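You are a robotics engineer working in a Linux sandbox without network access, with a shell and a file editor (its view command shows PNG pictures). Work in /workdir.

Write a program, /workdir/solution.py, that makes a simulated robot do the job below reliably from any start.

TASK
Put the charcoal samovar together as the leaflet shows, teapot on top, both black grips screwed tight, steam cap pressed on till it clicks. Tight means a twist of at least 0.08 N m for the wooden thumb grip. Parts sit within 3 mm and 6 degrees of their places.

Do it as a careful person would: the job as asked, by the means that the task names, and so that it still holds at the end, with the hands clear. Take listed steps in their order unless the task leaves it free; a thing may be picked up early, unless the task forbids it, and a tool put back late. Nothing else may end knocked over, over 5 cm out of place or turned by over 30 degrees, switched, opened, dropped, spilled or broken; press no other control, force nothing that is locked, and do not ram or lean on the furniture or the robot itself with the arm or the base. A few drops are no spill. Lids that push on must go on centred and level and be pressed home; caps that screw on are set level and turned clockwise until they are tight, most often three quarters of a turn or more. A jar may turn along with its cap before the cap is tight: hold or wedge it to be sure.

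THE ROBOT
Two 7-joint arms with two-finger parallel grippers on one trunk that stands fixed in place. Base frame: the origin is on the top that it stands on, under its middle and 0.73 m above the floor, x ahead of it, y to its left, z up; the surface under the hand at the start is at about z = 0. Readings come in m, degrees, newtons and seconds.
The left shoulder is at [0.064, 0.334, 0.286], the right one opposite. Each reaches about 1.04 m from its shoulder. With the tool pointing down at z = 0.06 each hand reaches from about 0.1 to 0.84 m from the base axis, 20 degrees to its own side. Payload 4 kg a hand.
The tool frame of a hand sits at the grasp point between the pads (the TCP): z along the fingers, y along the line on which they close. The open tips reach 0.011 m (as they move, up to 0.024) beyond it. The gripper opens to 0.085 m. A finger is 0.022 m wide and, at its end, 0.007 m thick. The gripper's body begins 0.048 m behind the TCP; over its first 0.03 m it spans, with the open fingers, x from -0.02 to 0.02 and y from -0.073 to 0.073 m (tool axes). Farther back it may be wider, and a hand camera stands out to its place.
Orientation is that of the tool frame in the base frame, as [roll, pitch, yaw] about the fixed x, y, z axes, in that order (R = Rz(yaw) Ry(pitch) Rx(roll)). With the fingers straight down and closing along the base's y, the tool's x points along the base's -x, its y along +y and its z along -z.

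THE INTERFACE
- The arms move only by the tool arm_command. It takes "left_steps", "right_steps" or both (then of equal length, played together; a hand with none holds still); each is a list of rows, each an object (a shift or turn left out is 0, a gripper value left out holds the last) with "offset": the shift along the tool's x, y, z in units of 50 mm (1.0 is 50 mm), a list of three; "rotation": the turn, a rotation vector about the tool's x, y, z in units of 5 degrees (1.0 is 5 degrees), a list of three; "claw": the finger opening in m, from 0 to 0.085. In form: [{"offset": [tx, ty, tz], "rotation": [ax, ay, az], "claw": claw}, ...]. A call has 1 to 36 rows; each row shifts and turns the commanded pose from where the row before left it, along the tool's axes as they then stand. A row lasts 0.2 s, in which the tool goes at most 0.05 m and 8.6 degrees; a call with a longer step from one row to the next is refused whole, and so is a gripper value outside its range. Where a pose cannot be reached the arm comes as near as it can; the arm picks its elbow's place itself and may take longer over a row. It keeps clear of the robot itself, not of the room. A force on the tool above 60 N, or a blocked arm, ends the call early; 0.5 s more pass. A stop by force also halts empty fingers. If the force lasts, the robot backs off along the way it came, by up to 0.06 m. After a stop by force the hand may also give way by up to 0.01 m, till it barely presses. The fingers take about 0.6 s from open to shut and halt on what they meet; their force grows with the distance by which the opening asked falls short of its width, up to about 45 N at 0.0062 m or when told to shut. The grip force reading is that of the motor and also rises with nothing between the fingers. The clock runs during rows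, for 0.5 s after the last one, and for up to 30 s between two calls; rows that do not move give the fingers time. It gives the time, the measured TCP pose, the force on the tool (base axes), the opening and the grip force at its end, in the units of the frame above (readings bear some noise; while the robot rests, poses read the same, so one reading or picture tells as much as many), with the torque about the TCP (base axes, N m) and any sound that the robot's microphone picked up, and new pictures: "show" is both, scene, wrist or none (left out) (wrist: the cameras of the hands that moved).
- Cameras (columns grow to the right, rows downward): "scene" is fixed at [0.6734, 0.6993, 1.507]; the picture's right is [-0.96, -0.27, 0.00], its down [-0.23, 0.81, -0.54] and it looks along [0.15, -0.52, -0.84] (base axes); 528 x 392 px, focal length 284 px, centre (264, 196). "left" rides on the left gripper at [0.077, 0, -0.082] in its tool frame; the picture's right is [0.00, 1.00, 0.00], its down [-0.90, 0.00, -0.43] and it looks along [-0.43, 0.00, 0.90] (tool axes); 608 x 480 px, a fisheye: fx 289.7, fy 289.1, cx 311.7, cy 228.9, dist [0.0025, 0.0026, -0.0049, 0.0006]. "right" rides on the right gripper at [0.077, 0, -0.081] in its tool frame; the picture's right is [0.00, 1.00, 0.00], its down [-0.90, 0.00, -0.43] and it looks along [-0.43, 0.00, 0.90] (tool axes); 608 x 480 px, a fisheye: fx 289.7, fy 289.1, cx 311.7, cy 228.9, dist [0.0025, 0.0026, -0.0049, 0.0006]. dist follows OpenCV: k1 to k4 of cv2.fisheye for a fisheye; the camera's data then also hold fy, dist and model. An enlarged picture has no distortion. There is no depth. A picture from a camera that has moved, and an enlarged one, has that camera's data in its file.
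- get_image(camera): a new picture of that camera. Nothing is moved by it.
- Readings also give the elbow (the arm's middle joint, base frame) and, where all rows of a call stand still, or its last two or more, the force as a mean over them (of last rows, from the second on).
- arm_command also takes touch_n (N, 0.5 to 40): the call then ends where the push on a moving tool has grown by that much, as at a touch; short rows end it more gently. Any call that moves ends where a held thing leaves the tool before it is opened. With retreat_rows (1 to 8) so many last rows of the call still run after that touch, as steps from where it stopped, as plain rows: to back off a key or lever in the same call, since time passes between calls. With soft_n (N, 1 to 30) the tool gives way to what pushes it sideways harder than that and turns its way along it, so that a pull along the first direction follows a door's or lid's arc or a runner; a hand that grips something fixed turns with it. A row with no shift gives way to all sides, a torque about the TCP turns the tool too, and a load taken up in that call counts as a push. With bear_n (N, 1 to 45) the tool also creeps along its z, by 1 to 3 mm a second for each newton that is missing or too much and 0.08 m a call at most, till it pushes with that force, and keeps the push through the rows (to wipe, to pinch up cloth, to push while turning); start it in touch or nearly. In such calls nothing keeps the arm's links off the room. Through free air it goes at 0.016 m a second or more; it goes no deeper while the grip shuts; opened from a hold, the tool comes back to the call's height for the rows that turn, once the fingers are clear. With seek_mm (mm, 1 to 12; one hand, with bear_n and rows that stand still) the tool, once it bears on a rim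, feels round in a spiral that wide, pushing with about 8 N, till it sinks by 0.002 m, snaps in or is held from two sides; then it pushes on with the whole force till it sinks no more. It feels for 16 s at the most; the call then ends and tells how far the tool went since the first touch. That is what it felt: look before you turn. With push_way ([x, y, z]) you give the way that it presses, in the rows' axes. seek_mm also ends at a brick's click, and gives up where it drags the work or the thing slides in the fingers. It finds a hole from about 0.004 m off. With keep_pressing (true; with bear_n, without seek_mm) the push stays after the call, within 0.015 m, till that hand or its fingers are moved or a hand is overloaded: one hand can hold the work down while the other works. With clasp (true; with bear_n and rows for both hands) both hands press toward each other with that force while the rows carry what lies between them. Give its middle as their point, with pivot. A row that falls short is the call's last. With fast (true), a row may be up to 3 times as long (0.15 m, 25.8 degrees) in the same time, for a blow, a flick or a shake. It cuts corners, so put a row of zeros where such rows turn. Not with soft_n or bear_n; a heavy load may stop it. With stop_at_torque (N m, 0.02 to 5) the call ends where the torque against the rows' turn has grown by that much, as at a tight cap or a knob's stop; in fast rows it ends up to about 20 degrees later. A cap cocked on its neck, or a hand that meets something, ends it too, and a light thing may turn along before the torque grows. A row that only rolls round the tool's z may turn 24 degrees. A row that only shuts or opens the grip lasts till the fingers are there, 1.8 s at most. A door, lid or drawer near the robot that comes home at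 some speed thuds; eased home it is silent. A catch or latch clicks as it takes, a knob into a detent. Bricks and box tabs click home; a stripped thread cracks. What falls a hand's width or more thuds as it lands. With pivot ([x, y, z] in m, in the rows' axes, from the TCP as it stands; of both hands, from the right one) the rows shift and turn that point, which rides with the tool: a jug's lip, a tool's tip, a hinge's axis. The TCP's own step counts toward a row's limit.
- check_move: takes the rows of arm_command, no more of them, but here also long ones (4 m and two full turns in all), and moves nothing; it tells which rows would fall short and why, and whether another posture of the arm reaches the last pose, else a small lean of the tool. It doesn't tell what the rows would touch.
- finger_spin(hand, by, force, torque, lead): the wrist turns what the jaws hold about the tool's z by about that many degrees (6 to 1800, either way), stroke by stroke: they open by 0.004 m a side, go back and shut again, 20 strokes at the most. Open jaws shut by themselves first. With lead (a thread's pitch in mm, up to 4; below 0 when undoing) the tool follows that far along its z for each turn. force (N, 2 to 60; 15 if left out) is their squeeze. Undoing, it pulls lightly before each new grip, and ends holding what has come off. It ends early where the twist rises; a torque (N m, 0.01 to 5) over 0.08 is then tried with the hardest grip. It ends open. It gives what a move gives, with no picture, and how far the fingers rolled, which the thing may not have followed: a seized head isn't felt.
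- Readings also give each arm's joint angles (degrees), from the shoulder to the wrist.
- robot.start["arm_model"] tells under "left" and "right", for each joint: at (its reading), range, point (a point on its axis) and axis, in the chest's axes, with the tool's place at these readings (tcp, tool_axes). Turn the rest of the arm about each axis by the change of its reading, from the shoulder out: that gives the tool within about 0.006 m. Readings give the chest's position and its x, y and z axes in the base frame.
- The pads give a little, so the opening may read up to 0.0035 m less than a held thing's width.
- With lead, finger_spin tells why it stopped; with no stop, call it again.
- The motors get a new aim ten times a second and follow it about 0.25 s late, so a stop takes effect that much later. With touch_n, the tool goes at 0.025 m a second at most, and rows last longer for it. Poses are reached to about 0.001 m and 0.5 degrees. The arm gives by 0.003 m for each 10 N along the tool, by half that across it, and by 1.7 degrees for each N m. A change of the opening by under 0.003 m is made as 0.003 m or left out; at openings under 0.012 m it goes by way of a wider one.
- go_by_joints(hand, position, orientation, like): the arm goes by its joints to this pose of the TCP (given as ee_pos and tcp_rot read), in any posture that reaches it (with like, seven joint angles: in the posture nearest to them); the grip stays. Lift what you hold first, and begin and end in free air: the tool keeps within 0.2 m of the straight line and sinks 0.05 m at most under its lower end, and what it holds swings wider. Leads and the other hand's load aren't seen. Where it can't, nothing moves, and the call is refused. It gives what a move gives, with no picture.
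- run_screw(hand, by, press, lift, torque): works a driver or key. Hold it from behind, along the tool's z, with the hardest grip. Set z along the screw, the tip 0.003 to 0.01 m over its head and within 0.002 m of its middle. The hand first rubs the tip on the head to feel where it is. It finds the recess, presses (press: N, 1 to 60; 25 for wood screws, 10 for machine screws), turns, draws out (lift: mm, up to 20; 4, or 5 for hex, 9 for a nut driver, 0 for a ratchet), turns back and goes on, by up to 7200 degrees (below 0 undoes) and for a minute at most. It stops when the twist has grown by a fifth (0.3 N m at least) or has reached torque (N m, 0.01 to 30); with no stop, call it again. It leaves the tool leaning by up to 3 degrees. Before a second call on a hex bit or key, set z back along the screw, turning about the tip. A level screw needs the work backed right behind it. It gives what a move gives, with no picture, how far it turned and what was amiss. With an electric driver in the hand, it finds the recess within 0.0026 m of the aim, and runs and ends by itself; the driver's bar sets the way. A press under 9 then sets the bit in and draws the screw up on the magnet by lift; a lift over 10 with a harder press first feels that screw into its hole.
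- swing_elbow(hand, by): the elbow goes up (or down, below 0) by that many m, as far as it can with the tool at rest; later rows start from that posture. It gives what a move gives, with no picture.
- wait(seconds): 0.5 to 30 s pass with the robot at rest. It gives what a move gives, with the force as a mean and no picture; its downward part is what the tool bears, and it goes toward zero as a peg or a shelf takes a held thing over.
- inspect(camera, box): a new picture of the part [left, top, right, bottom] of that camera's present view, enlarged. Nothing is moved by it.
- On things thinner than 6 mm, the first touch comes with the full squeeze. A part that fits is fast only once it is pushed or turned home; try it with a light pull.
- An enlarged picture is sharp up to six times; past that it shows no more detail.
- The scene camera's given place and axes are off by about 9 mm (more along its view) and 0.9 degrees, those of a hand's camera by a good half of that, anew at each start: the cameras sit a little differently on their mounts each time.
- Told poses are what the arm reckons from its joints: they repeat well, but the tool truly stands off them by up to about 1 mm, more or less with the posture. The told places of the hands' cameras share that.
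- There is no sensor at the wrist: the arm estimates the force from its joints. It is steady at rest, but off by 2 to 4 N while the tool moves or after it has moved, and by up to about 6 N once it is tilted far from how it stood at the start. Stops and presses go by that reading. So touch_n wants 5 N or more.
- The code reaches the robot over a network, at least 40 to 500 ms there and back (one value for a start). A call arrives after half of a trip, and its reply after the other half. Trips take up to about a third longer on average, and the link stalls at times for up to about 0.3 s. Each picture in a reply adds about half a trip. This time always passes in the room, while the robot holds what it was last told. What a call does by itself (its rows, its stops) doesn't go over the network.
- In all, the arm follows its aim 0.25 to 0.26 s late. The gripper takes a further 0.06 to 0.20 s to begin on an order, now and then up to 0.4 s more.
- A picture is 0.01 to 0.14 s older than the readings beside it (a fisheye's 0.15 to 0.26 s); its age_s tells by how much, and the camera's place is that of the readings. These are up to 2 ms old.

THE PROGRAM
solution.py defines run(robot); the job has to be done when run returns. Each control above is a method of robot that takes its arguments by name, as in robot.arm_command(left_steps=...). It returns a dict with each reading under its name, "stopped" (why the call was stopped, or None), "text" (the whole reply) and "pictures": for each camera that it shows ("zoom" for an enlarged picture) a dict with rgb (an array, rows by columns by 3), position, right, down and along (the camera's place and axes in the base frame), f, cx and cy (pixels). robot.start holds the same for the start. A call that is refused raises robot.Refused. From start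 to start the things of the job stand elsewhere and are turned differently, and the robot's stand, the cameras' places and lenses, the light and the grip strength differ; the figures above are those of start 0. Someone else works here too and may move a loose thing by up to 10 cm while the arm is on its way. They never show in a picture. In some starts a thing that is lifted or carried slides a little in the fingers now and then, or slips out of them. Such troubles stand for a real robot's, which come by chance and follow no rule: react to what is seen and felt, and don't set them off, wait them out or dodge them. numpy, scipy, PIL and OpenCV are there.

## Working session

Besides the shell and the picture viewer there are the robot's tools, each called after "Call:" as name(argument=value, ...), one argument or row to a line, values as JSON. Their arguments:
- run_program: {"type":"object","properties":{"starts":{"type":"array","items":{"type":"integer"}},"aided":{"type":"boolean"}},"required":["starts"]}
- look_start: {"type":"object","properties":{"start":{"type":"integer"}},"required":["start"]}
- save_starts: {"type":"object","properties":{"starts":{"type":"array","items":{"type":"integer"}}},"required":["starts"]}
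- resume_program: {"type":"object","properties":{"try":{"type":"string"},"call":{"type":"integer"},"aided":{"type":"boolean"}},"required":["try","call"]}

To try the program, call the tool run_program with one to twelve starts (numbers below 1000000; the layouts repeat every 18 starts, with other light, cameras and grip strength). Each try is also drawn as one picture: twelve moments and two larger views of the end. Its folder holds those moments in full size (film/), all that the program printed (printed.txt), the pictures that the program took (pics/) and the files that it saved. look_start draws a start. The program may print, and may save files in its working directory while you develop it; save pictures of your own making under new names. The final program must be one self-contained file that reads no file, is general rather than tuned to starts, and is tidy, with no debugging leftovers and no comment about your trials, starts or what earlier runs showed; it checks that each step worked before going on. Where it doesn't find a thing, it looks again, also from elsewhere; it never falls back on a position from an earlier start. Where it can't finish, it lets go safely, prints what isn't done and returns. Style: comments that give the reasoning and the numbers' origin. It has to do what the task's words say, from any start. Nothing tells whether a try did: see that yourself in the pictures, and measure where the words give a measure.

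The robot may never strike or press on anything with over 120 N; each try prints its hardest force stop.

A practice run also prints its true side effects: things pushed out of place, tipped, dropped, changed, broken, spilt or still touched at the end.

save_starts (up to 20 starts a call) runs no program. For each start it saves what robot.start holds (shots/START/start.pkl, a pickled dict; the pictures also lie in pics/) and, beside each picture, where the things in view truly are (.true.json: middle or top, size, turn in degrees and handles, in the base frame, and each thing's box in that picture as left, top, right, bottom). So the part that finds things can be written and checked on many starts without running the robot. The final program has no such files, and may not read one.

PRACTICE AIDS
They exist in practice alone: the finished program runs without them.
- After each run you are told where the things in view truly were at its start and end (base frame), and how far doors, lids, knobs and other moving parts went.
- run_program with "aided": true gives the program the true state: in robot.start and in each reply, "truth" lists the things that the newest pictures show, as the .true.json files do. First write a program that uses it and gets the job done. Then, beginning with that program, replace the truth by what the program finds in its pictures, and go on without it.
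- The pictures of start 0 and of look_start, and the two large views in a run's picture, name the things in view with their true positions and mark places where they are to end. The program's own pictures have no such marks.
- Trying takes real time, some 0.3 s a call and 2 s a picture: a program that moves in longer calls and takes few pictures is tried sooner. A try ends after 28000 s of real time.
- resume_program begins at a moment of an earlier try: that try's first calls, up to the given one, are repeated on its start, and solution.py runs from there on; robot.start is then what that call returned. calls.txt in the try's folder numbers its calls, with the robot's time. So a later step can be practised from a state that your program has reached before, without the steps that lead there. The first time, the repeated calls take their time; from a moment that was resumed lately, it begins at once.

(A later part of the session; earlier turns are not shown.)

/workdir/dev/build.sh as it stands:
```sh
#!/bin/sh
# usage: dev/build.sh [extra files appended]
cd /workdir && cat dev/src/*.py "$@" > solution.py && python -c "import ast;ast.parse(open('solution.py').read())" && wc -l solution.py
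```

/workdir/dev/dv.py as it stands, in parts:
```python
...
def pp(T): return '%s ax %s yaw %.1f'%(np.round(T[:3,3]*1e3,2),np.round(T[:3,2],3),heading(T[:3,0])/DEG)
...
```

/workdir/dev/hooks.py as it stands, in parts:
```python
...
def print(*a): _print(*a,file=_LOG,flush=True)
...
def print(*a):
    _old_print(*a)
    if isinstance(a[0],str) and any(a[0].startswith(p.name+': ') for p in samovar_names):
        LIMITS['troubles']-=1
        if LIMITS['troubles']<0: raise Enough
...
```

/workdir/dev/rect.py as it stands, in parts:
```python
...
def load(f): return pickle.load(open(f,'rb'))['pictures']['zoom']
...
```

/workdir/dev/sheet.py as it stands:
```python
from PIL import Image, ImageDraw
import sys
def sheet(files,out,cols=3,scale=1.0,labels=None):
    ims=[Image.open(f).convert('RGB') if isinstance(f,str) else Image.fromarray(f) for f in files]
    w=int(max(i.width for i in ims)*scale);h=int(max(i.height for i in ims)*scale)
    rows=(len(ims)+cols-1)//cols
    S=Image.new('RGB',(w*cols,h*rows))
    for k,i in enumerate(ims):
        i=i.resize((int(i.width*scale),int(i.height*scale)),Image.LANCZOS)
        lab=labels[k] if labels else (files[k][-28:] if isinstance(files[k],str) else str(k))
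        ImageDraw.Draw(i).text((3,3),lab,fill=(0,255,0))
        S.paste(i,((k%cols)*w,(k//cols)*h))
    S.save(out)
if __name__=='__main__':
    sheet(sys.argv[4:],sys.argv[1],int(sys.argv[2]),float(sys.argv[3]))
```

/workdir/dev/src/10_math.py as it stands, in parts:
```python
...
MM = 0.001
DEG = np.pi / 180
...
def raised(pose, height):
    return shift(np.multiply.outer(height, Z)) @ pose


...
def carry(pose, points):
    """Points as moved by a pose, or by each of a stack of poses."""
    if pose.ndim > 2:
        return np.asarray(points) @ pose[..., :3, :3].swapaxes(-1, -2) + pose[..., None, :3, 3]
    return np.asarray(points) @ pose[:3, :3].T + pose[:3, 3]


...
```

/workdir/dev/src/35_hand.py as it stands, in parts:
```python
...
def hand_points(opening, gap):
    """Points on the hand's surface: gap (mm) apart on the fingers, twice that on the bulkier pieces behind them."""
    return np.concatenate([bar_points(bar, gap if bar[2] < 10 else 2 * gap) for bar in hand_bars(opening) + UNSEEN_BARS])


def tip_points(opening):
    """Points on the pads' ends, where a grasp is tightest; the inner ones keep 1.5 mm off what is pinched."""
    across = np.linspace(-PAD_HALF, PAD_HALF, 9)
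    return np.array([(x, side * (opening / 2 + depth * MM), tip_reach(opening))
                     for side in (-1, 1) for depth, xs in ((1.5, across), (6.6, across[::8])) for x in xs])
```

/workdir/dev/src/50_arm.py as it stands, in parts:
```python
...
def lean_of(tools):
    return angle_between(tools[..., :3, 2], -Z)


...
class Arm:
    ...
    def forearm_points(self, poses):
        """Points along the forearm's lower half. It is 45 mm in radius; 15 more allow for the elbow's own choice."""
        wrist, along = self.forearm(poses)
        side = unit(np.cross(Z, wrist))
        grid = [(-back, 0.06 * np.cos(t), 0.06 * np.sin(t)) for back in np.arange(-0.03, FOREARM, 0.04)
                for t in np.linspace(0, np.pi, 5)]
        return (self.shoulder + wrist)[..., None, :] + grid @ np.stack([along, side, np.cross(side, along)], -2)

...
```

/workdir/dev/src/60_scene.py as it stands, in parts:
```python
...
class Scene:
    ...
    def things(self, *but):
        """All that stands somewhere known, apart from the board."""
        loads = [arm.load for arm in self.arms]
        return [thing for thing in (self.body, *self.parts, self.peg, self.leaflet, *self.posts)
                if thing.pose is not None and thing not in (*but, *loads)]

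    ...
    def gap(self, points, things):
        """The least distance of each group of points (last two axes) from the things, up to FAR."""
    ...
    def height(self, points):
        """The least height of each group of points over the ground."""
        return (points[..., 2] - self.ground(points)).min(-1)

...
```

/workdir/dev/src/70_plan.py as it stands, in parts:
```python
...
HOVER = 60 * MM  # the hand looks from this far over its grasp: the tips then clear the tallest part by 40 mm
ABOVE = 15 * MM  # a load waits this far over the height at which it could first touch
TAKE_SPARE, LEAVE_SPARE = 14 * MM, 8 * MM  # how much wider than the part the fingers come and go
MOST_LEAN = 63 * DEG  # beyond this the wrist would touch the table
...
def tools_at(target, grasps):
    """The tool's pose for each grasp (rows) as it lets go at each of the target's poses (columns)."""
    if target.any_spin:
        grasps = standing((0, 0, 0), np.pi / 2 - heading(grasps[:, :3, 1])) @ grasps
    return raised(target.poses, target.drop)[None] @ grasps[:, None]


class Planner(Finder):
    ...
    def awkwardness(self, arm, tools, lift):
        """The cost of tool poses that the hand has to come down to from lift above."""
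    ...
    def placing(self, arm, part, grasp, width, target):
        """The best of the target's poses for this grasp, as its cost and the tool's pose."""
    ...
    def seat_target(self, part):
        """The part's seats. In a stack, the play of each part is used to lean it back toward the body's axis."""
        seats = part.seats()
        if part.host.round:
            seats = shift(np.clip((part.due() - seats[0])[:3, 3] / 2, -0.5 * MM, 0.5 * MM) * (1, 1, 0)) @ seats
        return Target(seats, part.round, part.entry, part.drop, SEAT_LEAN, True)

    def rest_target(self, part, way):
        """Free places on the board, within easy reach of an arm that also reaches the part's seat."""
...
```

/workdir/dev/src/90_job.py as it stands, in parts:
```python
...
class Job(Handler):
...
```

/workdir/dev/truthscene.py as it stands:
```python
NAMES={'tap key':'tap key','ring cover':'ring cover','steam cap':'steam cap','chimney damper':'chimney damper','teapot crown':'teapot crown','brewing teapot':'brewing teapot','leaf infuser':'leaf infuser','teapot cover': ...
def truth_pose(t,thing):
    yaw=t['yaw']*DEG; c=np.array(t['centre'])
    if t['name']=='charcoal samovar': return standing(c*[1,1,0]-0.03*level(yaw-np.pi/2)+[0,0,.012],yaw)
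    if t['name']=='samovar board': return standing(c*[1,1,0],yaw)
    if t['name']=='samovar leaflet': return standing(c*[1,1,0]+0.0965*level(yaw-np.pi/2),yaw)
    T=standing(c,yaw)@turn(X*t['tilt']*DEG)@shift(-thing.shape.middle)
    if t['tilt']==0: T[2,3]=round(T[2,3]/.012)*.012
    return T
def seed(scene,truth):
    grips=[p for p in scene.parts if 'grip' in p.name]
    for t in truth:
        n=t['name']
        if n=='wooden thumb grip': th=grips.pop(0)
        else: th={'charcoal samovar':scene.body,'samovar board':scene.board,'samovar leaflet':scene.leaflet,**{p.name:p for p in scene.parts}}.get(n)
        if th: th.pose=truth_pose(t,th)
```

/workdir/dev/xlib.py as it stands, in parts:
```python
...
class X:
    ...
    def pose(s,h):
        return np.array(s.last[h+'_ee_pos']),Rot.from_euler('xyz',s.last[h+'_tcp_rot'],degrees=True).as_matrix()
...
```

```bash
cd /workdir && cat dev/lg.sh dev/lim.py dev/resume.sh dev/hooks.py; cat dev/ed.py; ls runs/023_start2 | head -50
```

```text
#!/bin/sh
# short view of a run's log: only what is unusual
for f in /workdir/runs/$1_*/log.txt; do echo "== $f"; python - "$f" <<'P'
import sys,re
none=0
for l in open(sys.argv[1]):
    l=l.rstrip()
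    if 'spot none' in l: none+=1; continue
    m=re.search(r' sh ([\d.]+)',l)
    if m and float(m[1])>=.5:
        t=re.search(r'TRUE \[([^\]]*)\]',l)
        if not t or max(abs(float(x)) for x in t[1].split())<2.6 or max(abs(float(x)) for x in t[1].split())>40 or int(l.split('_')[0])<13: continue
    elif 'examine' in l and 'GONE' not in l:
        t=re.search(r'TRUE \[([^\]]*)\] tilt (\d+)/(\d+)',l)
        if not t or (max(abs(float(x)) for x in t[1].split())<2.6 and t[3]=='0'): continue
    elif 'FOUND' in l:
        t=re.search(r'TRUE \[([^\]]*)\] tilt (\d+)/(\d+)',l)
        if not t or (max(abs(float(x)) for x in t[1].split())<3.6 and t[3]=='0'): continue
    elif 'ADVANCE' in l or 'unwind' in l or 'rolled: 60' in l: continue
    elif l.startswith('  sink'):
        v=[float(x) for x in re.search(r'\[([^\]]*)\]',l)[1].split()]
        if max(abs(v[0]),abs(v[1]))<1.3 and abs(v[2])<2.9: continue
    elif 'MISFIT' in l:
        v=l.split(); print('   ',' '.join(v[-9:])); continue
    l=re.sub(r' cpu \d+ PLAN','',l).replace('the twist at the wrist rose to the torque asked for','twist')
    print(l[:165])
print('empty spots',none)
P
done
LIMITS.update(troubles=5,time=1500)
#!/bin/sh
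# usage: dev/resume.sh STATE.pkl extra files
S=$1; shift
python -c "import base64,sys;print('import pickle,base64\nSTATE=pickle.loads(base64.b64decode(%r))'%base64.b64encode(open('$S','rb').read()))" > /tmp/state.py
/workdir/dev/build.sh /tmp/state.py "$@"


# ======== development hooks
import pickle, time, traceback
np.set_printoptions(precision=2, suppress=True, linewidth=200)
_LOG=open('log.txt','w'); _print=print
def print(*a): _print(*a,file=_LOG,flush=True)
_N=[0]; _T0=time.process_time()
def draw(view,shape,pose,im=None,sp=6):
    im=view.rgb.copy() if im is None else im
    p,px,ac,l,o=view.outline(shape,inverse(view.camera)@pose,sp)
    if len(p):
        s,off=view.crossings(px,ac,3); g=(s*np.exp(-.5*off**2)).max(1)
        for q,k in zip(px,g): cv2.circle(im,(int(q[0]*8),int(q[1]*8)),8,(0,255,0) if k>.4 else (255,0,255),-1,cv2.LINE_AA,3)
    return im
def keep(name,view,shape=None,pose=None,**extra):
    _N[0]+=1; n='%03d_%s'%(_N[0],name.replace(' ','_'))
    im=view.rgb if shape is None else draw(view,shape,pose)
    cv2.imwrite(n+'.jpg',im[...,::-1],[cv2.IMWRITE_JPEG_QUALITY,88])
    pickle.dump(dict(png=cv2.imencode('.png',view.rgb)[1],free=cv2.imencode('.png',view.free)[1],told=view.told,camera=view.camera,f=view.f,centre=view.centre,pose=pose,dist=view.dist,scale=view.scale,**extra),open(n+'.pkl','wb'))
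    return n
def delta(a,b,shape=None):
    d=inverse(a)@b
    if shape is not None: m=shift(shape.middle[2]*Z); d=inverse(m)@d@m
    return '%s %s'%(np.round(d[:3,3]*1e3,1),np.round(rotation_vector(d)/DEG,1))
def T_(J): return 't%.0f'%_START[1].last['time']
def tr(J,thing,pose):
    T=_START[1].last.get('truth')
    c=[t for t in T or () if t['name']==thing.name or 'grip' in t['name'] and 'grip' in thing.name or t['name']=='charcoal samovar' and thing.name=='samovar body']
    if not c: return ''
    m=carry(pose,thing.members[0].shape.middle); t=min(c,key=lambda t:np.linalg.norm(m-t['centre']))
    if thing.name=='samovar body': return ' TRUE %s %.0f'%(np.round((pose-truth_pose(t,thing))[:2,3]*1e3,1),wrap(heading(pose[:3,0])-t['yaw']*DEG)/DEG)
    return ' TRUE %s tilt %.0f/%d'%(np.round((m-t['centre'])*1e3),angle_between(pose[:3,2],Z)/DEG,t['tilt'])+('' if thing.round else ' dyaw %.0f'%(wrap(heading(pose[:3,0])-t['yaw']*DEG)/DEG))
def ctx(J): return dict(things=[(t.name,t.pose) for t in (*J.things(),J.board) if t.pose is not None],held=[(a.load.name,a.pose@a.held) for a in J.arms if a.load],truth=_START[1].last.get('truth'))
def wrapm(cls,name):
    old=getattr(cls,name)
    def deco(f):
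        setattr(cls,name,lambda *a,**k:f(old,*a,**k))
    return deco
@wrapm(Eyes,'refit')
def _(old,self,thing,views,pose,allowed,reach=0.0,pivot=None):
    m=old(self,thing,views,pose,allowed,reach,pivot)
    ns=[keep(('held_' if pivot is not None else '')+thing.name,v,thing.shape,m.pose,prior=pose,pivot=pivot,allowed=allowed,share=m.share,**ctx(self)) for v in views]
    d=delta(pose,m.pose,thing.shape) if pivot is None else delta(pivot,m.pose@inverse(pose)@pivot)
    print('  %s sh %.2f len %.0f d %s%s'%(ns[0],m.share,m.length,d,tr(self,thing,m.pose)))
    return m
@wrapm(Eyes,'check_load')
def _(old,self,arm):
    h=arm.held; old(self,arm)
    if not alike(h,arm.held,2*MM,3*DEG): print('  LOAD MOVED',delta(h,arm.held),tr(self,arm.load,arm.pose@arm.held))
@wrapm(Arm,'look')
def _(old,self,point,radius):
    v=old(self,point,radius); _START[2]=v; return v
@wrapm(Arm,'glance')
def _(old,self):
    v=old(self); keep('glance_'+self.side,v); return v
@wrapm(Finder,'recognise')
def _(old,self,thing,view,point):
    m=old(self,thing,view,point); view.__dict__.setdefault('rec',[]).append((m.merit,thing,m)); return m
@wrapm(Finder,'identify')
def _(old,self,arm,point):
    c=ctx(self); r=old(self,arm,point); v=_START[2]; rec=sorted(v.rec,key=lambda r:-r[0]); _,th,m=rec[0]
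    n=keep('spot',v,th.shape,m.pose,point=point,**c)
    print('  %s %s %s %s%s'%(T_(self),n,'FOUND' if r else 'none %s'%point,' | '.join('%s %.2f %.0f'%(t.name[-10:],m.share,k) for k,t,m in rec[:2] if k>0),tr(self,th,m.pose) if r else ''))
    return r
@wrapm(Finder,'examine')
def _(old,self,arm,part):
    p=part.pose; c=ctx(self)
    try: old(self,arm,part)
    finally:
        v=_START[2]; m=v.rec[0][2]; n=keep('examine_'+part.name,v,part.shape,p if part.pose is None else part.pose,prior=p,**c)
        print('  %s anew %.2f %.0f'%(n,m.share,m.merit),'GONE' if part.pose is None else 'd '+delta(p,part.pose,part.shape)+tr(self,part,part.pose))
@wrapm(Arm,'note')
def _(old,self,reply):
    extra=[k+': '+str(v) for k,v in reply.items() if k in('heard','fingers rolled')]
    r=reply['stopped']
    if (r and 'changed by' not in r) or extra: print('    t',reply['time'],self.side,'STOP',(r or '')[:90],extra,'F',reply[self.side+'_ft_force'],'op',reply[self.side+'_opening'])
    return old(self,reply)
@wrapm(Arm,'sink')
def _(old,self,tool,high,low,pace,force):
    r=old(self,tool,high,low,pace,force); print('  sink',r,np.round((self.pose-tool)[:3,3]*1e3,1),'F',self.reply[self.side+'_ft_force'],'op %.1f'%(self.opening*1e3)); return r
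@wrapm(Planner,'plan')
def _(old,self,part):
    p=old(self,part); T=part.pose@p.grasp
    print('%s cpu %.0f PLAN %s %s cost %.2f w %.0f lean %.0f tip %s %s'%(T_(self),time.process_time()-_T0,part.name,p.arm.side,p.cost,p.width*1e3,lean_of(T)/DEG,np.round(carry(p.grasp,[0,0,tip_reach(p.width)])*1e3),'seat' if p.target.is_seat else 'REST'))
    return p
@wrapm(Scene,'reach')
def _(old,self,arm,goal,onward=()):
    r=old(self,arm,goal,onward)
    if not r: print('  NO REACH',arm.side,goal[:3,3],np.round(arm.posture(goal),2))
    return r
@wrapm(Arm,'unwind')
def _(old,self): print('  unwind',self.side); old(self)
@wrapm(Job,'misfit')
def _(old,self,part,pose):
    r=old(self,part,pose); print('  MISFIT %s aside %.1f up %.1f ang %.1f due %.1f'%(part.name,r[0]*1e3,r[1]*1e3,r[2]/DEG,apart(pose[:3,3],part.due()[:3,3])*1e3)); return r
@wrapm(Job,'advance')
def _(old,self,part):
    save_state(self,part.name); print(T_(self),'call',_CALLS[0],'ADVANCE',part.name); old(self,part)
@wrapm(Job,'get_bearings')
def _(old,self):
    if not restore(self): old(self); save_state(self,'bearings'); print(T_(self),'bearings, fix',[delta(np.eye(4),a.fix) for a in self.arms],[delta(truth_pose(t,None),th.pose) for th in (self.board,self.leaflet) for t in _START[0].get('truth',()) if t['name']=='samovar '+th.name])
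def save_state(J,tag):
    st=dict(fix=[a.fix for a in J.arms],things={t.name:{k:getattr(t,k,None) for k in('pose','mounted','done','last_seen')} for t in (J.body,*J.parts,J.board,J.peg,J.leaflet)},calls=_CALLS[0],start={k:v for k,v in _START[0].items() if k!='pictures'},lens={a.side:{**a.lens,'rgb':a.lens['rgb'].shape} for a in J.arms})
    pickle.dump(st,open('state_%03d_%s.pkl'%(_CALLS[0],tag.replace(' ','_')),'wb'))
_CALLS=[0]; _START=[None]*3
class Counted:
    def __init__(s,robot):
        s.r=robot; s.start=robot.start; s.Refused=robot.Refused
        if 'STATE' in globals():
            s.start={**STATE['start'],**robot.start,'pictures':{k:{**v,'rgb':np.zeros(v['rgb'],np.uint8)} for k,v in STATE['lens'].items()}}; _CALLS[0]=STATE['calls']
        _START[0]=s.last=s.start; _START[1]=s
    def __getattr__(s,n):
        f=getattr(s.r,n)
        def g(**k):
            _CALLS[0]+=1; r=f(**k)
            if 'time' in r: s.last=r
            return r
        return g
@wrapm(Scene,'step_back')
def _(old,self):
    if 'STATE' not in globals(): old(self)
@wrapm(Job,'persist')
def _(old,self,name,step,finished):
    if not(name in [p.name for p in self.parts] and finished()): old(self,name,step,finished)
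def restore(J):
    if 'STATE' not in globals(): return False
    for a,f in zip(J.arms,STATE['fix']): a.fix=f; a.note(_START[0])
    for t in (J.body,*J.parts,J.board,J.peg,J.leaflet): t.__dict__.update(STATE['things'][t.name])
    for g in J.grips: J.strokes[g]=0
    return True
_run=run
def run(robot):
    try: _run(Counted(robot))
    except Exception: print(traceback.format_exc()[-2500:])
    finally: print('END',T_(0),'cpu %.0f'%(time.process_time()-_T0)); _print([l[:150] for l in open('log.txt').read().splitlines()[-2:]])
# ---- watchdog
class Enough(BaseException): pass
LIMITS=dict(time=1700,troubles=6,until=None,advances=99)
_old_print=print
def print(*a):
    _old_print(*a)
    if isinstance(a[0],str) and any(a[0].startswith(p.name+': ') for p in samovar_names):
        LIMITS['troubles']-=1
        if LIMITS['troubles']<0: raise Enough
samovar_names=samovar_set()[1]
@wrapm(Arm,'note')
def _(old,self,reply):
    if reply['time']>LIMITS['time']: raise Enough
    return old(self,reply)
@wrapm(Job,'advance')
def _(old,self,part):
    LIMITS['advances']-=1
    if part.name==LIMITS['until'] or LIMITS['advances']<0: save_state(self,part.name); raise Enough
    old(self,part)
_run2=run
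def run(robot):
    try: _run2(robot)
    except Enough: pass
@wrapm(Finder,'find')
def _(old,self,wanted,around=None):
    if 'STATE' not in globals() or len(wanted)==1: old(self,wanted,around)
def sub(p,*pairs):
    p=p if '/' in p else 'dev/src/'+p; s=open(p).read()
    for a,b in pairs:
        if isinstance(a,tuple):
            i=s.index(a[0]); j=s.index(a[1],i) if a[1] else len(s); s=s[:i]+b+s[j:]
        else:
            assert s.count(a)==1,(p,a,s.count(a)); s=s.replace(a,b)
    open(p,'w').write(s)
001_glance_left.jpg
001_glance_left.pkl
002_glance_right.jpg
002_glance_right.pkl
003_samovar_body.jpg
003_samovar_body.pkl
004_samovar_body.jpg
004_samovar_body.pkl
005_samovar_body.jpg
005_samovar_body.pkl
006_samovar_body.jpg
006_samovar_body.pkl
007_glance_left.jpg
007_glance_left.pkl
008_samovar_body.jpg
008_samovar_body.pkl
009_samovar_body.jpg
009_samovar_body.pkl
010_samovar_body.jpg
010_samovar_body.pkl
011_samovar_body.jpg
011_samovar_body.pkl
012_glance_right.jpg
012_glance_right.pkl
013_glance_right.jpg
013_glance_right.pkl
014_glance_right.jpg
014_glance_right.pkl
015_glance_left.jpg
015_glance_left.pkl
016_spot.jpg
016_spot.pkl
017_spot.jpg
017_spot.pkl
018_glance_right.jpg
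018_glance_right.pkl
019_spot.jpg
019_spot.pkl
020_spot.jpg
020_spot.pkl
021_spot.jpg
021_spot.pkl
022_spot.jpg
022_spot.pkl
023_spot.jpg
023_spot.pkl
024_spot.jpg
024_spot.pkl
025_glance_left.jpg
025_glance_left.pkl
```

```bash
cd /workdir && cut -c1-220 runs/023_start2/log.txt | grep -v '^ *$' | tail -120
```

```text
  064_held_right_thumb_grip sh 0.60 len 826 d [-0.2 -0.4  0.3] [ 0.1  0.3 -0. ] TRUE [-1. -0. -1.] tilt 0/0
  066_samovar_body sh 0.48 len 601 d [-0.  -0.2 -0. ] [0.  0.  0.1] TRUE [-0.5 -2. ] -0
  067_ring_cover sh 0.71 len 1577 d [0.2 0.2 0. ] [ 0.   0.  -0.5] TRUE [ 0. -0.  0.] tilt 0/0 dyaw -0
  069_held_right_thumb_grip sh 0.60 len 816 d [ 0.2  0.  -0.2] [-0.2 -0.   0.1] TRUE [-1. -0.  0.] tilt 0/0
  sink True [ 0.8 -0.5  2.4] F [-1.4, -0.1, 0.9] op 22.8
  070_right_thumb_grip sh 0.72 len 1881 d [-0.3  0.5  0.2] [-0.1  0.1 -0. ] TRUE [-1. -0.  0.] tilt 0/0
  MISFIT right thumb grip aside 0.8 up 2.6 ang 0.1 due 1.0
t482 call 242 ADVANCE right thumb grip
  sink False [-0.2  0.2 -0.3] F [-0.5, 0.8, 2.7] op 38.7
    t 554.9 right STOP  ['fingers rolled: 60.0'] F [-0.8, 0.8, 0.4] op 0.0348
    t 564.4 right STOP  ['fingers rolled: 60.0'] F [-0.5, 0.5, 1.6] op 0.0348
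    t 581.5 right STOP the twist at the wrist rose to the torque asked for ['fingers rolled: 42.0'] F [-1.5, 0.0, 0.8] op 0.0345
    t 595.0 right STOP the twist at the wrist rose to the torque asked for ['fingers rolled: 2.0'] F [-0.5, -0.3, 0.6] op 0.0348
t601 call 287 ADVANCE steam cap
t601 cpu 80 PLAN steam cap right cost 5.54 w 16 lean 30 tip [-4.  4. 10.] REST
  072_examine_steam_cap anew 0.78 683 d [ 0.3 -0.  -0. ] [ 0.  0. -0.] TRUE [-1. -1. -0.] tilt 180/180
  sink False [ 0.3 -0.4  0.5] F [-1.4, 0.0, 1.0] op 30.3
  073_held_steam_cap sh 0.76 len 857 d [-0.4  0.7  1.7] [-0.3 -0.6  0.4] TRUE [-2. -2. -1.] tilt 179/179
  074_held_steam_cap sh 0.75 len 847 d [ 0.1 -0.  -0.1] [-0.   0.   0.1] TRUE [-1.  1. -2.] tilt 90/89
  sink False [ 0.2 -0.3 -2.6] F [-1.3, -1.9, 4.4] op 15.6
t634 call 302 ADVANCE steam cap
t634 cpu 82 PLAN steam cap right cost 0.98 w 16 lean 0 tip [ 1. -1.  7.] REST
  075_examine_steam_cap anew 0.80 541 d [-1.8  2.  -1.1] [-0.2 -0.2 -0. ] TRUE [-0. -1.  0.] tilt 90/90
  sink False [-0.4  0.6 -0. ] F [0.4, -0.3, 1.3] op 30.3
  076_held_steam_cap sh 0.86 len 561 d [-0.7 -0.2  1.7] [ 0.   0.5 -0.1] TRUE [-0. -2. -1.] tilt 89/90
  077_held_steam_cap sh 0.85 len 552 d [ 0.1  0.  -0.2] [-0. -0. -0.] TRUE [ 0. -1. -1.] tilt 90/91
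  sink False [ 0.4 -0.1 -1.6] F [-0.2, 0.0, 3.7] op 15.6
t664 call 317 ADVANCE steam cap
t664 cpu 84 PLAN steam cap right cost 0.94 w 16 lean 0 tip [ 1. -1.  7.] REST
  078_examine_steam_cap anew 0.80 537 d [-0.7  1.6  0.4] [ 0.1 -0.6 -0. ] TRUE [-1. -1.  0.] tilt 90/90
  sink False [ 0.4  0.3 -0.9] F [-1.5, -0.1, -0.4] op 30.0
  079_held_steam_cap sh 0.85 len 559 d [-0.3  0.4  1.3] [-0.   0.4 -0. ] TRUE [-1. -2. -1.] tilt 89/90
  080_held_steam_cap sh 0.85 len 542 d [-0.  0.  0.] [-0.  0. -0.] TRUE [-1. -2. -1.] tilt 90/91
  sink False [ 1.   0.3 -1.7] F [-3.8, -0.1, 4.4] op 15.6
t691 call 332 ADVANCE steam cap
t691 cpu 86 PLAN steam cap right cost 0.94 w 16 lean 0 tip [ 1. -1.  7.] REST
  081_examine_steam_cap anew 0.79 533 d [-0.6  1.8  0.6] [-0.3  0.  -0. ] TRUE [-0. -1.  0.] tilt 90/90
  sink False [ 0.1  0.1 -0.6] F [-0.9, -1.0, 1.2] op 29.7
  082_held_steam_cap sh 0.85 len 560 d [-1.   0.4  1.7] [-0.   0.5 -0.1] TRUE [-1. -2. -1.] tilt 89/90
  LOAD MOVED [ 0.9 -1.6 -1. ] [-0.4 -0.3 -0. ]  TRUE [-1. -2. -1.] tilt 89/90
  083_held_steam_cap sh 0.85 len 545 d [-0.1 -0.   0.1] [ 0.  0. -0.] TRUE [-1. -2. -2.] tilt 90/91
  sink False [ 0.4  0.1 -1.5] F [-1.0, -1.5, 3.3] op 15.6
t718 call 347 ADVANCE steam cap
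t718 cpu 88 PLAN steam cap right cost 0.94 w 16 lean 0 tip [ 1. -1.  7.] REST
  084_examine_steam_cap anew 0.78 520 d [-0.8  1.5  0.9] [ 0.  -0.5 -0. ] TRUE [-1. -1.  0.] tilt 90/90
  sink False [-1.  -0.7 -0.3] F [-0.3, 0.3, 0.2] op 30.0
  085_held_steam_cap sh 0.86 len 561 d [-0.8 -0.6  1.4] [ 0.   0.6 -0. ] TRUE [-0. -1. -1.] tilt 89/90
  086_held_steam_cap sh 0.86 len 552 d [-0.  0.  0.] [-0. -0. -0.] TRUE [-1. -2. -1.] tilt 90/91
  sink True [ 0.1 -0.  -1.4] F [-1.6, -0.1, 5.0] op 15.6
t746 call 362 ADVANCE steam cap
t746 cpu 90 PLAN steam cap right cost 0.93 w 16 lean 0 tip [ 1. -1.  7.] REST
  087_examine_steam_cap anew 0.77 506 d [-0.9  1.2  0.2] [ 0.3 -0.9 -0. ] TRUE [-0. -1.  0.] tilt 90/90
  sink False [-0.   0.6  0.1] F [-1.4, -0.1, 2.1] op 30.0
  088_held_steam_cap sh 0.86 len 552 d [-0.6  0.1  1.9] [-0.   0.5 -0. ] TRUE [-1. -2. -2.] tilt 89/90
  LOAD MOVED [ 1.3 -1.4 -0.6] [-0.4 -0.4 -0. ]  TRUE [-1. -2. -2.] tilt 89/90
  089_held_steam_cap sh 0.85 len 668 d [-0.1 -0.   0.1] [ 0. -0. -0.] TRUE [-0. -2. -1.] tilt 90/91
  sink False [ 0.7 -0.6 -1.8] F [-1.3, -0.2, 3.5] op 15.6
t773 call 377 ADVANCE steam cap
t773 cpu 93 PLAN steam cap right cost 0.94 w 16 lean 0 tip [ 1. -1.  7.] REST
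  090_examine_steam_cap anew 0.78 518 d [-0.7  2.   1. ] [ 0.5 -0.9 -0. ] TRUE [-1. -1.  0.] tilt 90/90
  sink False [-0.2  0.7 -0.2] F [-2.5, 0.5, 1.7] op 30.3
  091_held_steam_cap sh 0.85 len 555 d [-1.   0.   1.5] [-0.   0.5 -0. ] TRUE [-0. -2. -1.] tilt 89/90
  092_held_steam_cap sh 0.86 len 673 d [-0.  -0.   0.1] [ 0. -0. -0.] TRUE [-0. -2. -2.] tilt 90/91
  sink True [ 0.6 -0.4 -1.4] F [0.7, -1.3, 3.9] op 15.6
t800 call 392 ADVANCE steam cap
t800 cpu 95 PLAN steam cap right cost 0.93 w 16 lean 0 tip [ 1. -1.  7.] REST
  093_examine_steam_cap anew 0.79 537 d [-1.   1.1  0.5] [-0.2 -0.6 -0. ] TRUE [-0. -1.  0.] tilt 90/90
  sink False [-0.5  0.5 -0.4] F [-0.1, 0.9, -0.4] op 29.7
  094_held_steam_cap sh 0.85 len 558 d [-0.9 -0.3  1.6] [ 0.   0.5 -0.4] TRUE [-1. -2. -2.] tilt 89/90
  095_held_steam_cap sh 0.86 len 673 d [ 0.  0. -0.] [-0. -0. -0.] TRUE [-0. -2. -2.] tilt 90/91
  sink False [ 0.4 -0.  -1.6] F [-3.6, 0.1, 5.3] op 15.6
t828 call 407 ADVANCE steam cap
t828 cpu 97 PLAN steam cap right cost 0.94 w 16 lean 0 tip [ 1. -1.  7.] REST
  096_examine_steam_cap anew 0.79 525 d [-1.   1.3  0.7] [ 0.6 -0.8 -0. ] TRUE [-1. -0.  0.] tilt 90/90
  sink False [0.  0.5 0.1] F [-0.8, -1.4, 0.8] op 30.0
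  097_held_steam_cap sh 0.84 len 550 d [-1.   0.2  1.6] [-0.   0.5 -0. ] TRUE [-0. -2. -1.] tilt 89/90
  098_held_steam_cap sh 0.85 len 673 d [-0.1 -0.   0.1] [0. 0. 0.] TRUE [-0. -2. -1.] tilt 90/91
  sink False [ 1.3  0.4 -1.8] F [-0.4, -0.6, 2.4] op 15.6
t854 call 422 ADVANCE steam cap
t854 cpu 98 PLAN steam cap right cost 0.95 w 16 lean 0 tip [ 1. -1.  7.] REST
  099_examine_steam_cap anew 0.78 517 d [-1.   1.6  0.8] [-0.1 -0.5 -0. ] TRUE [-0. -1.  0.] tilt 90/90
  sink False [ 0.1 -0.1 -0.3] F [-0.8, 1.0, -0.5] op 30.0
  100_held_steam_cap sh 0.86 len 562 d [-0.9  0.3  1.8] [-0.   0.5 -0.1] TRUE [-0. -2. -1.] tilt 89/90
  LOAD MOVED [ 1.  -1.5 -0.9] [-0.4 -0.3 -0. ]  TRUE [-0. -2. -1.] tilt 89/90
  101_held_steam_cap sh 0.85 len 554 d [ 0.   0.  -0.1] [-0. -0. -0.] TRUE [-1. -1. -1.] tilt 90/91
  sink False [ 0.5 -0.5 -1.5] F [-2.1, -0.5, 3.7] op 15.6
t880 call 437 ADVANCE steam cap
t880 cpu 100 PLAN steam cap right cost 0.94 w 16 lean 0 tip [ 1. -1.  7.] REST
  102_examine_steam_cap anew 0.79 529 d [-0.7  1.5  1. ] [ 0.1 -0.4 -0. ] TRUE [-0. -1.  0.] tilt 90/90
  sink False [-0.8 -0.3  0.7] F [-1.1, 0.1, -0.5] op 29.7
  103_held_steam_cap sh 0.88 len 457 d [-0.7  0.2  3.9] [-0.  -0.9 -0.7] TRUE [-1. -2. -2.] tilt 91/92
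  LOAD MOVED [ 2.5 -2.9 -0.8] [ 0.2  1.1 -0. ]  TRUE [-1. -2. -2.] tilt 91/92
  104_held_steam_cap sh 0.88 len 555 d [ 0.   0.1 -0.1] [-0.  -0.  -0.2] TRUE [-1. -2. -2.] tilt 90/91
  sink False [ 1.9  0.7 -1.7] F [-2.2, 0.3, 3.7] op 10.8
t906 call 452 ADVANCE steam cap
t906 cpu 102 PLAN steam cap right cost 0.95 w 16 lean 0 tip [ 1. -1.  7.] REST
  105_examine_steam_cap anew 0.79 532 d [-2.1  0.4  0.9] [-0.2 -0.1 -0. ] TRUE [-1. -0.  0.] tilt 90/90
  sink False [ 0.5 -0.4 -0.4] F [-0.5, 2.3, -0.2] op 30.0
  106_held_steam_cap sh 0.86 len 558 d [-0.9  0.8  1.8] [-0.   0.6 -0. ] TRUE [-1. -2. -2.] tilt 89/90
  LOAD MOVED [ 0.8 -1.8 -0.8] [-0.4 -0.4 -0. ]  TRUE [-1. -2. -2.] tilt 89/90
  107_held_steam_cap sh 0.86 len 668 d [ 0.  0. -0.] [-0. -0. -0.] TRUE [-1. -1. -1.] tilt 90/91
  sink False [ 0.1 -0.3 -1.7] F [-2.4, 0.0, 3.9] op 15.6
t933 call 467 ADVANCE steam cap
t933 cpu 103 PLAN steam cap right cost 0.94 w 16 lean 0 tip [ 1. -1.  7.] REST
  108_examine_steam_cap anew 0.79 523 d [-0.8  1.7  0.6] [-0.8 -0.1 -0. ] TRUE [-1. -1.  0.] tilt 90/90
  sink False [0.2 0.2 0.4] F [-0.8, -0.3, 2.1] op 30.0
    t 944.7 right STOP stopped in row 8 (right hand): the held thing left the tool; the commanded pose is now the [] F [-2.0, -0.4, -0.3] op 0.0
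steam cap: the right arm was stopped (stopped in row 8 (right hand): the held thing left the tool; the commanded pose is now the measured one)
  109_samovar_body sh 0.52 len 1342 d [-0.8 -0.7 -0.8] [0.  0.  0.5] TRUE [-0.4 -0.9] 0
t955 call 481 ADVANCE steam cap
  t959 111_spot FOUND steam cap 0.67 159 TRUE [-0. -1.  0.] tilt 89/90
t959 cpu 106 PLAN steam cap right cost 1.06 w 16 lean 8 tip [ 2. -1.  7.] REST
  112_examine_steam_cap anew 0.76 487 d [0.2 0.1 0.2] [ 0.3  0.9 -0. ] TRUE [-0. -1.  0.] tilt 89/90
  sink False [ 0.4 -0.7  0. ] F [-0.6, -0.7, 0.5] op 30.0
  113_held_steam_cap sh 0.84 len 534 d [-0.5  0.3  1.8] [-0.   0.4 -0.2] TRUE [-1.  0. -2.] tilt 89/90
  114_held_steam_cap sh 0.79 len 606 d [ 0.1  0.  -0.1] [-0.  -0.1 -0.1] TRUE [-1.  1. -1.] tilt 90/91
  sink True [ 0.   0.4 -1.3] F [-0.8, -0.2, 0.9] op 15.3
steam cap: given up
Not done: steam cap, chimney damper, teapot crown, brewing teapot, leaf infuser, teapot cover
END t996 cpu 107
```

```bash
cd /workdir && cat dev/dv.py | head -60; cat dev/t4.py; ls runs/023_start2/state*; cat dev/build.sh
```

```text
import pickle,sys,glob,json,time,os
sys.path.insert(0,'/workdir/dev')
from sheet import sheet
for _f in sorted(glob.glob('/workdir/dev/src/*.py')): exec(compile(open(_f).read(),_f,'exec'))
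np.set_printoptions(precision=4, suppress=True, linewidth=200)
def loadpic(f): return pickle.load(open(f,'rb'))['pictures']['zoom']
def draw(view,shape,pose,im=None,sp=5,col=None):
    im=view.rgb.copy() if im is None else im
    p,px,ac,l,o=view.outline(shape,inverse(view.camera)@pose,sp)
    if len(p):
        s,off=view.crossings(px,ac,3); g=(s*np.exp(-.5*off**2)).max(1)
        for q,k in zip(px,g): cv2.circle(im,(int(q[0]*8),int(q[1]*8)),8,col or ((0,255,0) if k>.4 else (255,0,255)),-1,cv2.LINE_AA,3)
    return im
def pp(T): return '%s ax %s yaw %.1f'%(np.round(T[:3,3]*1e3,2),np.round(T[:3,2],3),heading(T[:3,0])/DEG)
def tri(obs):
    A=np.zeros((3,3));b=np.zeros(3)
    for v,u in obs:
        d=unit(v.camera[:3,:3]@np.r_[(np.array(u)-v.centre)/v.f,1]); M=np.eye(3)-np.outer(d,d); A+=M; b+=M@v.camera[:3,3]
    return np.linalg.solve(A,b)
def loadview(f):
    d=pickle.load(open(f,'rb')); T=d['told']
    v=View(dict(rgb=cv2.imdecode(d['png'],1),right=T[:3,0],down=T[:3,1],along=T[:3,2],position=T[:3,3],f=d['f'],cx=d['centre'][0]+.5,cy=d['centre'][1]+.5))
    v.dist=d.get('dist'); v.scale=d.get('scale',v.scale); v.camera=d['camera']; v.free=cv2.imdecode(d['free'],0); v.d=d; v.name=os.path.basename(f)[:-4]
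    return v
def LV(run,n): return loadview(glob.glob('/workdir/runs/%03d_*/%03d_*.pkl'%(run,n))[0])
def fishview(pic,fix=np.eye(4)):
    v=View(pic,fix); hide_hand(v,OPEN); return v
def truth(n): return json.load(open('/workdir/shots/%d/pics/000_scene.true.json'%(n%18)))['things']
exec(open('/workdir/dev/truthscene.py').read())
exec(open('dev/dv.py').read())
class R: pass
for n in map(int,sys.argv[1:]):
    r=R(); r.start=pickle.load(open('shots/%d/start.pkl'%n,'rb')); t0=time.time()
    S=Job(r); seed(S,truth(n))
    for a in S.arms: a.pose=a.home
    if S.leaflet.pose is None: S.leaflet.pose=dict(pickle.load(open(sorted(glob.glob('runs/01[67]_start%d/*spot.pkl'%n))[0],'rb'))['things'])['leaflet']
    odd=set()
    for name,(P,_) in pickle.load(open('viz/odd.pkl','rb')).get(n,{}).items():
        th=S.peg if name=='peg' else min((p for p in S.parts if p.name[-7:]==name[-7:]),key=lambda p:apart(p.middle,P[:3,3])); th.pose=P if is_flat(P) else raised(P,-min(0,carry(P,th.shape.cloud)[:,2].min())); odd.add(th)
    print('start',n,'%.1f'%(time.time()-t0))
    def reach(arm,goal,onward=()):
        ok=next(S.route(arm,goal),None) is not None
        if ok: arm.pose=goal
        return ok
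    S.reach=reach
    for p in S.parts:
        for k in range(4*(p in odd or 'ALL' in os.environ)):
            t0=time.time()
            try: pl=S.plan(p)
            except Trouble as e: print('  ',p.name,e); break
            a=pl.arm; T=p.pose@pl.grasp; tip=carry(pl.grasp,[0,0,tip_reach(pl.width)])*1e3
            a.pose=a.home; a.opening=OPEN; r1=reach(a,raised(T,HOVER))
            a.pose=raised(T,HOVER); a.load=p; a.held=inverse(pl.grasp); a.opening=pl.width
            G=S.tool_for(a,pl.target); over=raised(G,pl.target.entry+.015); side=''
            if pl.target.is_seat:
                mouth=carry(p.seats()[0],p.entry*Z)
                try: S.stop_beside(a,over,mouth,p.shape.high[1]+4*MM); side='side %s sl %.0f'%(np.round((inverse(over)@a.pose)[:3,3]*100),angle_between((a.pose@MOUNT)[:3,3]-mouth,Z)/DEG)
                except Trouble: side='NO SIDE'
            r2=reach(a,over)
            print('   %-14s %-5s c %.2f w %.0f lean %3.0f->%3.0f tip %s %s %s routes %d%d %.1fs'%(p.name[-14:],a.side,pl.cost,pl.width*1e3,lean_of(T)/DEG,lean_of(G)/DEG,np.round(tip,0),'seat' if pl.target.is_seat else 'REST %s'%np.round(G[:2,3],2),side,r1,r2,time.time()-t0))
            p.pose=raised(G@a.held,-pl.target.drop); a.load=None; a.pose=a.home
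            if pl.target.is_seat: break
        p.pose=p.seats()[0]
runs/023_start2/state_045_bearings.pkl
runs/023_start2/state_080_tap_key.pkl
runs/023_start2/state_104_ring_cover.pkl
runs/023_start2/state_104_tap_key.pkl
runs/023_start2/state_129_left_thumb_grip.pkl
runs/023_start2/state_129_ring_cover.pkl
runs/023_start2/state_152_left_thumb_grip.pkl
runs/023_start2/state_197_right_thumb_grip.pkl
runs/023_start2/state_214_right_thumb_grip.pkl
runs/023_start2/state_242_right_thumb_grip.pkl
runs/023_start2/state_287_steam_cap.pkl
runs/023_start2/state_302_steam_cap.pkl
runs/023_start2/state_317_steam_cap.pkl
runs/023_start2/state_332_steam_cap.pkl
runs/023_start2/state_347_steam_cap.pkl
runs/023_start2/state_362_steam_cap.pkl
runs/023_start2/state_377_steam_cap.pkl
runs/023_start2/state_392_steam_cap.pkl
runs/023_start2/state_407_steam_cap.pkl
runs/023_start2/state_422_steam_cap.pkl
runs/023_start2/state_437_steam_cap.pkl
runs/023_start2/state_452_steam_cap.pkl
runs/023_start2/state_467_steam_cap.pkl
runs/023_start2/state_481_steam_cap.pkl
#!/bin/sh
# usage: dev/build.sh [extra files appended]
cd /workdir && cat dev/src/*.py "$@" > solution.py && python -c "import ast;ast.parse(open('solution.py').read())" && wc -l solution.py
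```

```bash
cd /workdir && export OMP_NUM_THREADS=1 && cat > dev/st.py <<'E'
exec(open('/workdir/dev/dv.py').read())
class R: pass
def load_state(f):
    st=pickle.load(open(f,'rb')); r=R()
    r.start={**st['start'],'pictures':{k:{**v,'rgb':np.zeros(v['rgb'],np.uint8)} for k,v in st['lens'].items()}}
    J=Job(r)
    for a,x in zip(J.arms,st['fix']): a.fix=x; a.pose=a.home
    for t in (J.body,*J.parts,J.board,J.peg,J.leaflet): t.__dict__.update(st['things'][t.name])
    return J
E
cat > dev/t26.py <<'E'
exec(open('/workdir/dev/st.py').read())
J=load_state('runs/023_start2/state_302_steam_cap.pkl'); p=J.cap
print(pp(p.pose), carry(p.pose,p.shape.cloud)[:,2].min())
for t in J.things(): print(t.name,t.middle)
grasps, widths, costs, families = J.grasps[p]
for target in (J.seat_target(p),J.rest_target(p,'upright')):
    keep = np.flatnonzero(lean_of(p.pose @ grasps) < MOST_LEAN)
    at_goal = tools_at(target._replace(poses=target.poses[:2]), grasps[keep])
    at_goal = at_goal[np.arange(len(keep)), lean_of(at_goal).argmin(1)]
    fine = lean_of(at_goal) <= target.lean
    keep, at_goal = keep[fine], at_goal[fine]; print(len(keep))
    w=widths[0]
    corners = np.concatenate([tip_points(w)[[0, 8, 9, 10, 11, 19, 20, 21]] for w in (w, w + TAKE_SPARE)])
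    here, there = carry(p.pose @ grasps[keep], corners), carry(at_goal, corners)
    room = np.array([J.height(here), J.height(there), J.gap(here, J.things(p))])
    ok=room.min(0)>1.3*MM; print('room ok',ok.sum())
    ks=keep[ok]
    for arm in J.arms:
        a=J.awkwardness(arm,p.pose@grasps[ks],HOVER); l=J.awkwardness(arm,tools_at(target,grasps[ks]),target.entry+ABOVE).min(1)
        print(arm.side,np.isfinite(a).sum(),np.isfinite(l).sum())
        seen=set()
        for g,aa,ll in sorted(zip(ks,a,l),key=lambda c:costs[c[0]]):
            if np.isfinite(aa+ll) and families[g] not in seen:
                seen.add(families[g]); tool=p.pose@grasps[g]
                pts=np.concatenate([carry(tool, hand_points(w, 6)), arm.forearm_points(tool),*carry(raised(tool, np.linspace(0, HOVER, 4)), hand_points(w+TAKE_SPARE, 6))])
                hand = np.concatenate([carry(tool, hand_points(widths[g] + 3 * MM, 6)), *carry(raised(tool, np.linspace(0.1, 0.7, 4) * HOVER), hand_points(widths[g] + TAKE_SPARE - 4 * MM, 6))])
                print('  ',families[g],'lean %.0f cost %.1f %.1f %.1f'%(lean_of(tool)/DEG,costs[g],aa,ll),'gap %.1f h %.1f own %.1f'%(J.gap(pts,J.things(p))*1e3,J.height(pts)*1e3,J.gap(hand,[p])*1e3),'place',J.placing(arm,p,grasps[g],w,target)[0])
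E
python dev/t26.py
```

```text
[ 659.85 -295.7    17.36] ax [-0.006  1.     0.001] yaw -179.7 0.009362542976255753
samovar body [ 0.4801 -0.0196  0.112 ]
tap key [0.431  0.0293 0.1196]
ring cover [ 0.5022 -0.0412  0.1843]
left thumb grip [ 0.5433 -0.0038  0.1957]
right thumb grip [ 0.4621 -0.0792  0.1957]
steam cap [ 0.6597 -0.287   0.0174]
chimney damper [ 0.7765 -0.3633  0.0245]
teapot crown [0.1424 0.2048 0.035 ]
brewing teapot [0.2098 0.0616 0.0448]
leaf infuser [ 0.3012 -0.073   0.0305]
teapot cover [0.4171 0.2515 0.021 ]
peg [ 0.6467 -0.0887  0.024 ]
leaflet [ 0.3788 -0.4698  0.1264]
post [0.0001 0.     0.17  ]
post [0.0632 0.3345 0.17  ]
post [ 0.0646 -0.3267  0.17  ]
648
room ok 10
left 10 10
   9030 lean 60 cost 1.2 3.1 0.7 gap 1.0 h -18.4 own 1.6 place inf
   20970 lean 60 cost 1.2 3.0 0.7 gap 1.0 h 1.6 own 1.6 place inf
right 10 10
   9030 lean 60 cost 1.2 2.9 0.7 gap 3.8 h -18.4 own 1.6 place inf
   20970 lean 60 cost 1.2 3.1 0.7 gap 3.8 h 1.6 own 1.6 place inf
4932
room ok 0
left 0 0
right 0 0
```

```bash
cd /workdir && export OMP_NUM_THREADS=1 && sed -i "s/^for t in J.things(): print.*/p.pose=raised(p.pose,BOARD_TOP-carry(p.pose,p.shape.cloud)[:,2].min())/" dev/t26.py && python dev/t26.py; sh dev/lg.sh 023 | sed -n '/start4/,$p' | head -90
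```

```text
[ 659.85 -295.7    17.36] ax [-0.006  1.     0.001] yaw -179.7 0.009362542976255753
648
room ok 34
left 34 34
   9030 lean 60 cost 0.6 3.1 0.7 gap 2.0 h -18.4 own 1.6 place inf
   20970 lean 60 cost 0.6 2.9 0.7 gap 2.0 h 1.7 own 1.6 place inf
right 34 34
   9030 lean 60 cost 0.6 2.9 0.7 gap 2.7 h -18.4 own 1.6 place inf
   20970 lean 60 cost 0.6 3.1 0.7 gap 2.7 h 1.7 own 1.6 place inf
4932
room ok 2
left 2 2
   9030 lean 60 cost 1.5 3.1 0.7 gap 6.7 h -18.0 own 1.6 place 0.9352943818358601
   20970 lean 60 cost 1.5 2.9 1.0 gap 6.7 h 2.1 own 1.6 place 1.16183278236326
right 2 2
   9030 lean 60 cost 1.5 2.9 0.7 gap -1.2 h -18.0 own 1.6 place 0.863726135625257
   20970 lean 60 cost 1.5 3.1 0.7 gap -1.2 h 2.1 own 1.6 place 0.8637261356252582
== /workdir/runs/023_start4/log.txt
t87 bearings, fix ['[-5.7 -4.5 -0.7] [-0.4 -0.4 -0.3]', '[ 2.1 -4.1 10.4] [-0.4 -0.3  0.4]'] ['[ 2.  -0.7  0. ] [0.  0.  0.4]', '[ 1.4 -1.9  0. ] [ 0.   0.  -0.3]']
  t113 021_spot FOUND ney damper 0.72 521 TRUE [ 0.  1. -0.] tilt 38/38
  t141 028_spot FOUND af infuser 0.88 1113 TRUE [-1.  1. -0.] tilt 25/25
t141 tap key right cost 2.66 w 4 lean 0 tip [-0.  0. 47.] seat
  036_tap_key sh 0.46 len 984 d [0.4 0.8 0.8] [-0.   0.6  0.1] TRUE [-0.  2.  0.] tilt 0/0 dyaw -0
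    key aside 0.6 up 0.5 ang 0.5 due 0.6
t188 ring cover right cost 1.39 w 50 lean 0 tip [ 0.  0. 14.] seat
  sink False [ 0.1  1.3 -0. ] F [0.5, 0.2, 0.5] op 64.0
    cover aside 0.9 up -0.3 ang 0.1 due 0.9
t230 left thumb grip right cost 1.43 w 23 lean 4 tip [-0.  0. 11.] seat
  050_examine_left_thumb_grip anew 0.77 914 d [-0.2  0.2 -0.5] [ 3.5  0.4 -0.4] TRUE [  -2. -291.   -0.] tilt 0/0
    grip aside 0.6 up 2.9 ang 0.5 due 1.1
    t 370.0 right STOP twist ['fingers rolled: 37.0'] F [-0.1, 0.4, -0.1] op 0.0344
    t 383.4 right STOP twist ['fingers rolled: 2.0'] F [0.1, 0.0, -0.6] op 0.0348
t390 right thumb grip right cost 1.40 w 23 lean 0 tip [-0. -0. 11.] seat
  062_samovar_body sh 0.34 len 473 d [5.6 9.1 2.9] [0.  0.  2.7] TRUE [1.1 0.3] -0
  063_ring_cover sh 0.17 len 356 d [1.9 7.5 0.6] [ 0.   0.  -3.1] TRUE [1. 5. 1.] tilt 0/0 dyaw -26
right thumb grip: the ring cover is no longer where it was
  065_samovar_body sh 0.29 len 713 d [7.9 8.3 4. ] [0.  0.  2.7] TRUE [-1.1 -0.6] -0
t437 right thumb grip right cost 1.42 w 23 lean 0 tip [-0. -0. 11.] seat
    grip aside 0.5 up 2.7 ang 0.2 due 10.0
    t 577.3 right STOP twist ['fingers rolled: 17.0'] F [-0.5, 2.0, -1.3] op 0.0344
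    t 591.0 right STOP twist ['fingers rolled: 8.0'] F [0.0, 1.2, 1.0] op 0.0344
t598 steam cap right cost 1.91 w 16 lean 0 tip [-0. -0.  3.] seat
  080_samovar_body sh 0.48 len 1005 d [-0.3 -0.9  0. ] [ 0.  0. -0.] TRUE [-0.7  0.5] -0
    cap aside 1.3 up 0.7 ang 0.5 due 2.8
    t 653.2 right STOP  ['heard: snap'] F [-5.4, -2.8, 20.0] op 0.0
t709 chimney damper right cost 2.27 w 14 lean 18 tip [-7. -7. 17.] seat
  095_examine_chimney_damper anew 0.76 1101 d [-0.8 -0.5  0.5] [-1.8  1.9 -0. ] TRUE [-0.  1.  0.] tilt 35/35
  098_samovar_body sh 0.46 len 921 d [ 0.6  0.3 -0. ] [ 0.   0.  -1.3] TRUE [-0.8  0.6] 1
  102_chimney_damper sh 0.49 len 1734 d [-0.   0.7  0.8] [-0.2 -0.3  0. ] TRUE [-0.  0.  0.] tilt 0/0
    damper aside 1.2 up 0.7 ang 0.3 due 1.2
t743 teapot crown right cost 1.00 w 58 lean 0 tip [-0. -0. 34.] seat
  107_samovar_body sh 0.48 len 819 d [-0.7 -0.9 -0. ] [0.  0.  2.2] TRUE [-0.7  1.2] 2
    crown aside 0.3 up -0.2 ang 0.1 due 0.3
t780 brewing teapot left cost 1.60 w 10 lean 0 tip [-60.   0.  19.] seat
  LOAD MOVED [-4.3  0.2 -0.2] [ 0.4  3.7 -0.4]  TRUE [-0. -0. -1.] tilt 4/0 dyaw 0
    teapot aside 1.9 up 0.1 ang 0.2 due 2.0
t823 leaf infuser left cost 4.97 w 51 lean 15 tip [ 0.  0. 32.] seat
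  124_examine_leaf_infuser anew 0.86 1639 d [ 0.2 -0.9 -0.3] [ 0.3 -0.5 -0. ] TRUE [-1.  0. -0.] tilt 24/24
  sink False [ 1.6 -0.5  0.2] F [0.3, 0.7, -0.4] op 50.7
    infuser aside 1.5 up 0.0 ang 0.2 due 2.5
t864 teapot cover right cost 1.91 w 14 lean 10 tip [-0.  0. 19.] seat
    cover aside 1.0 up -0.0 ang 0.2 due 2.0
  144_tap_key sh 0.43 len 581 d [ 0.2 -1.6  0. ] [ 0.   0.  -0.1] TRUE [-0.  1. -0.] tilt 0/0 dyaw -0
The samovar is put together.
END t927 cpu 124
empty spots 0
```

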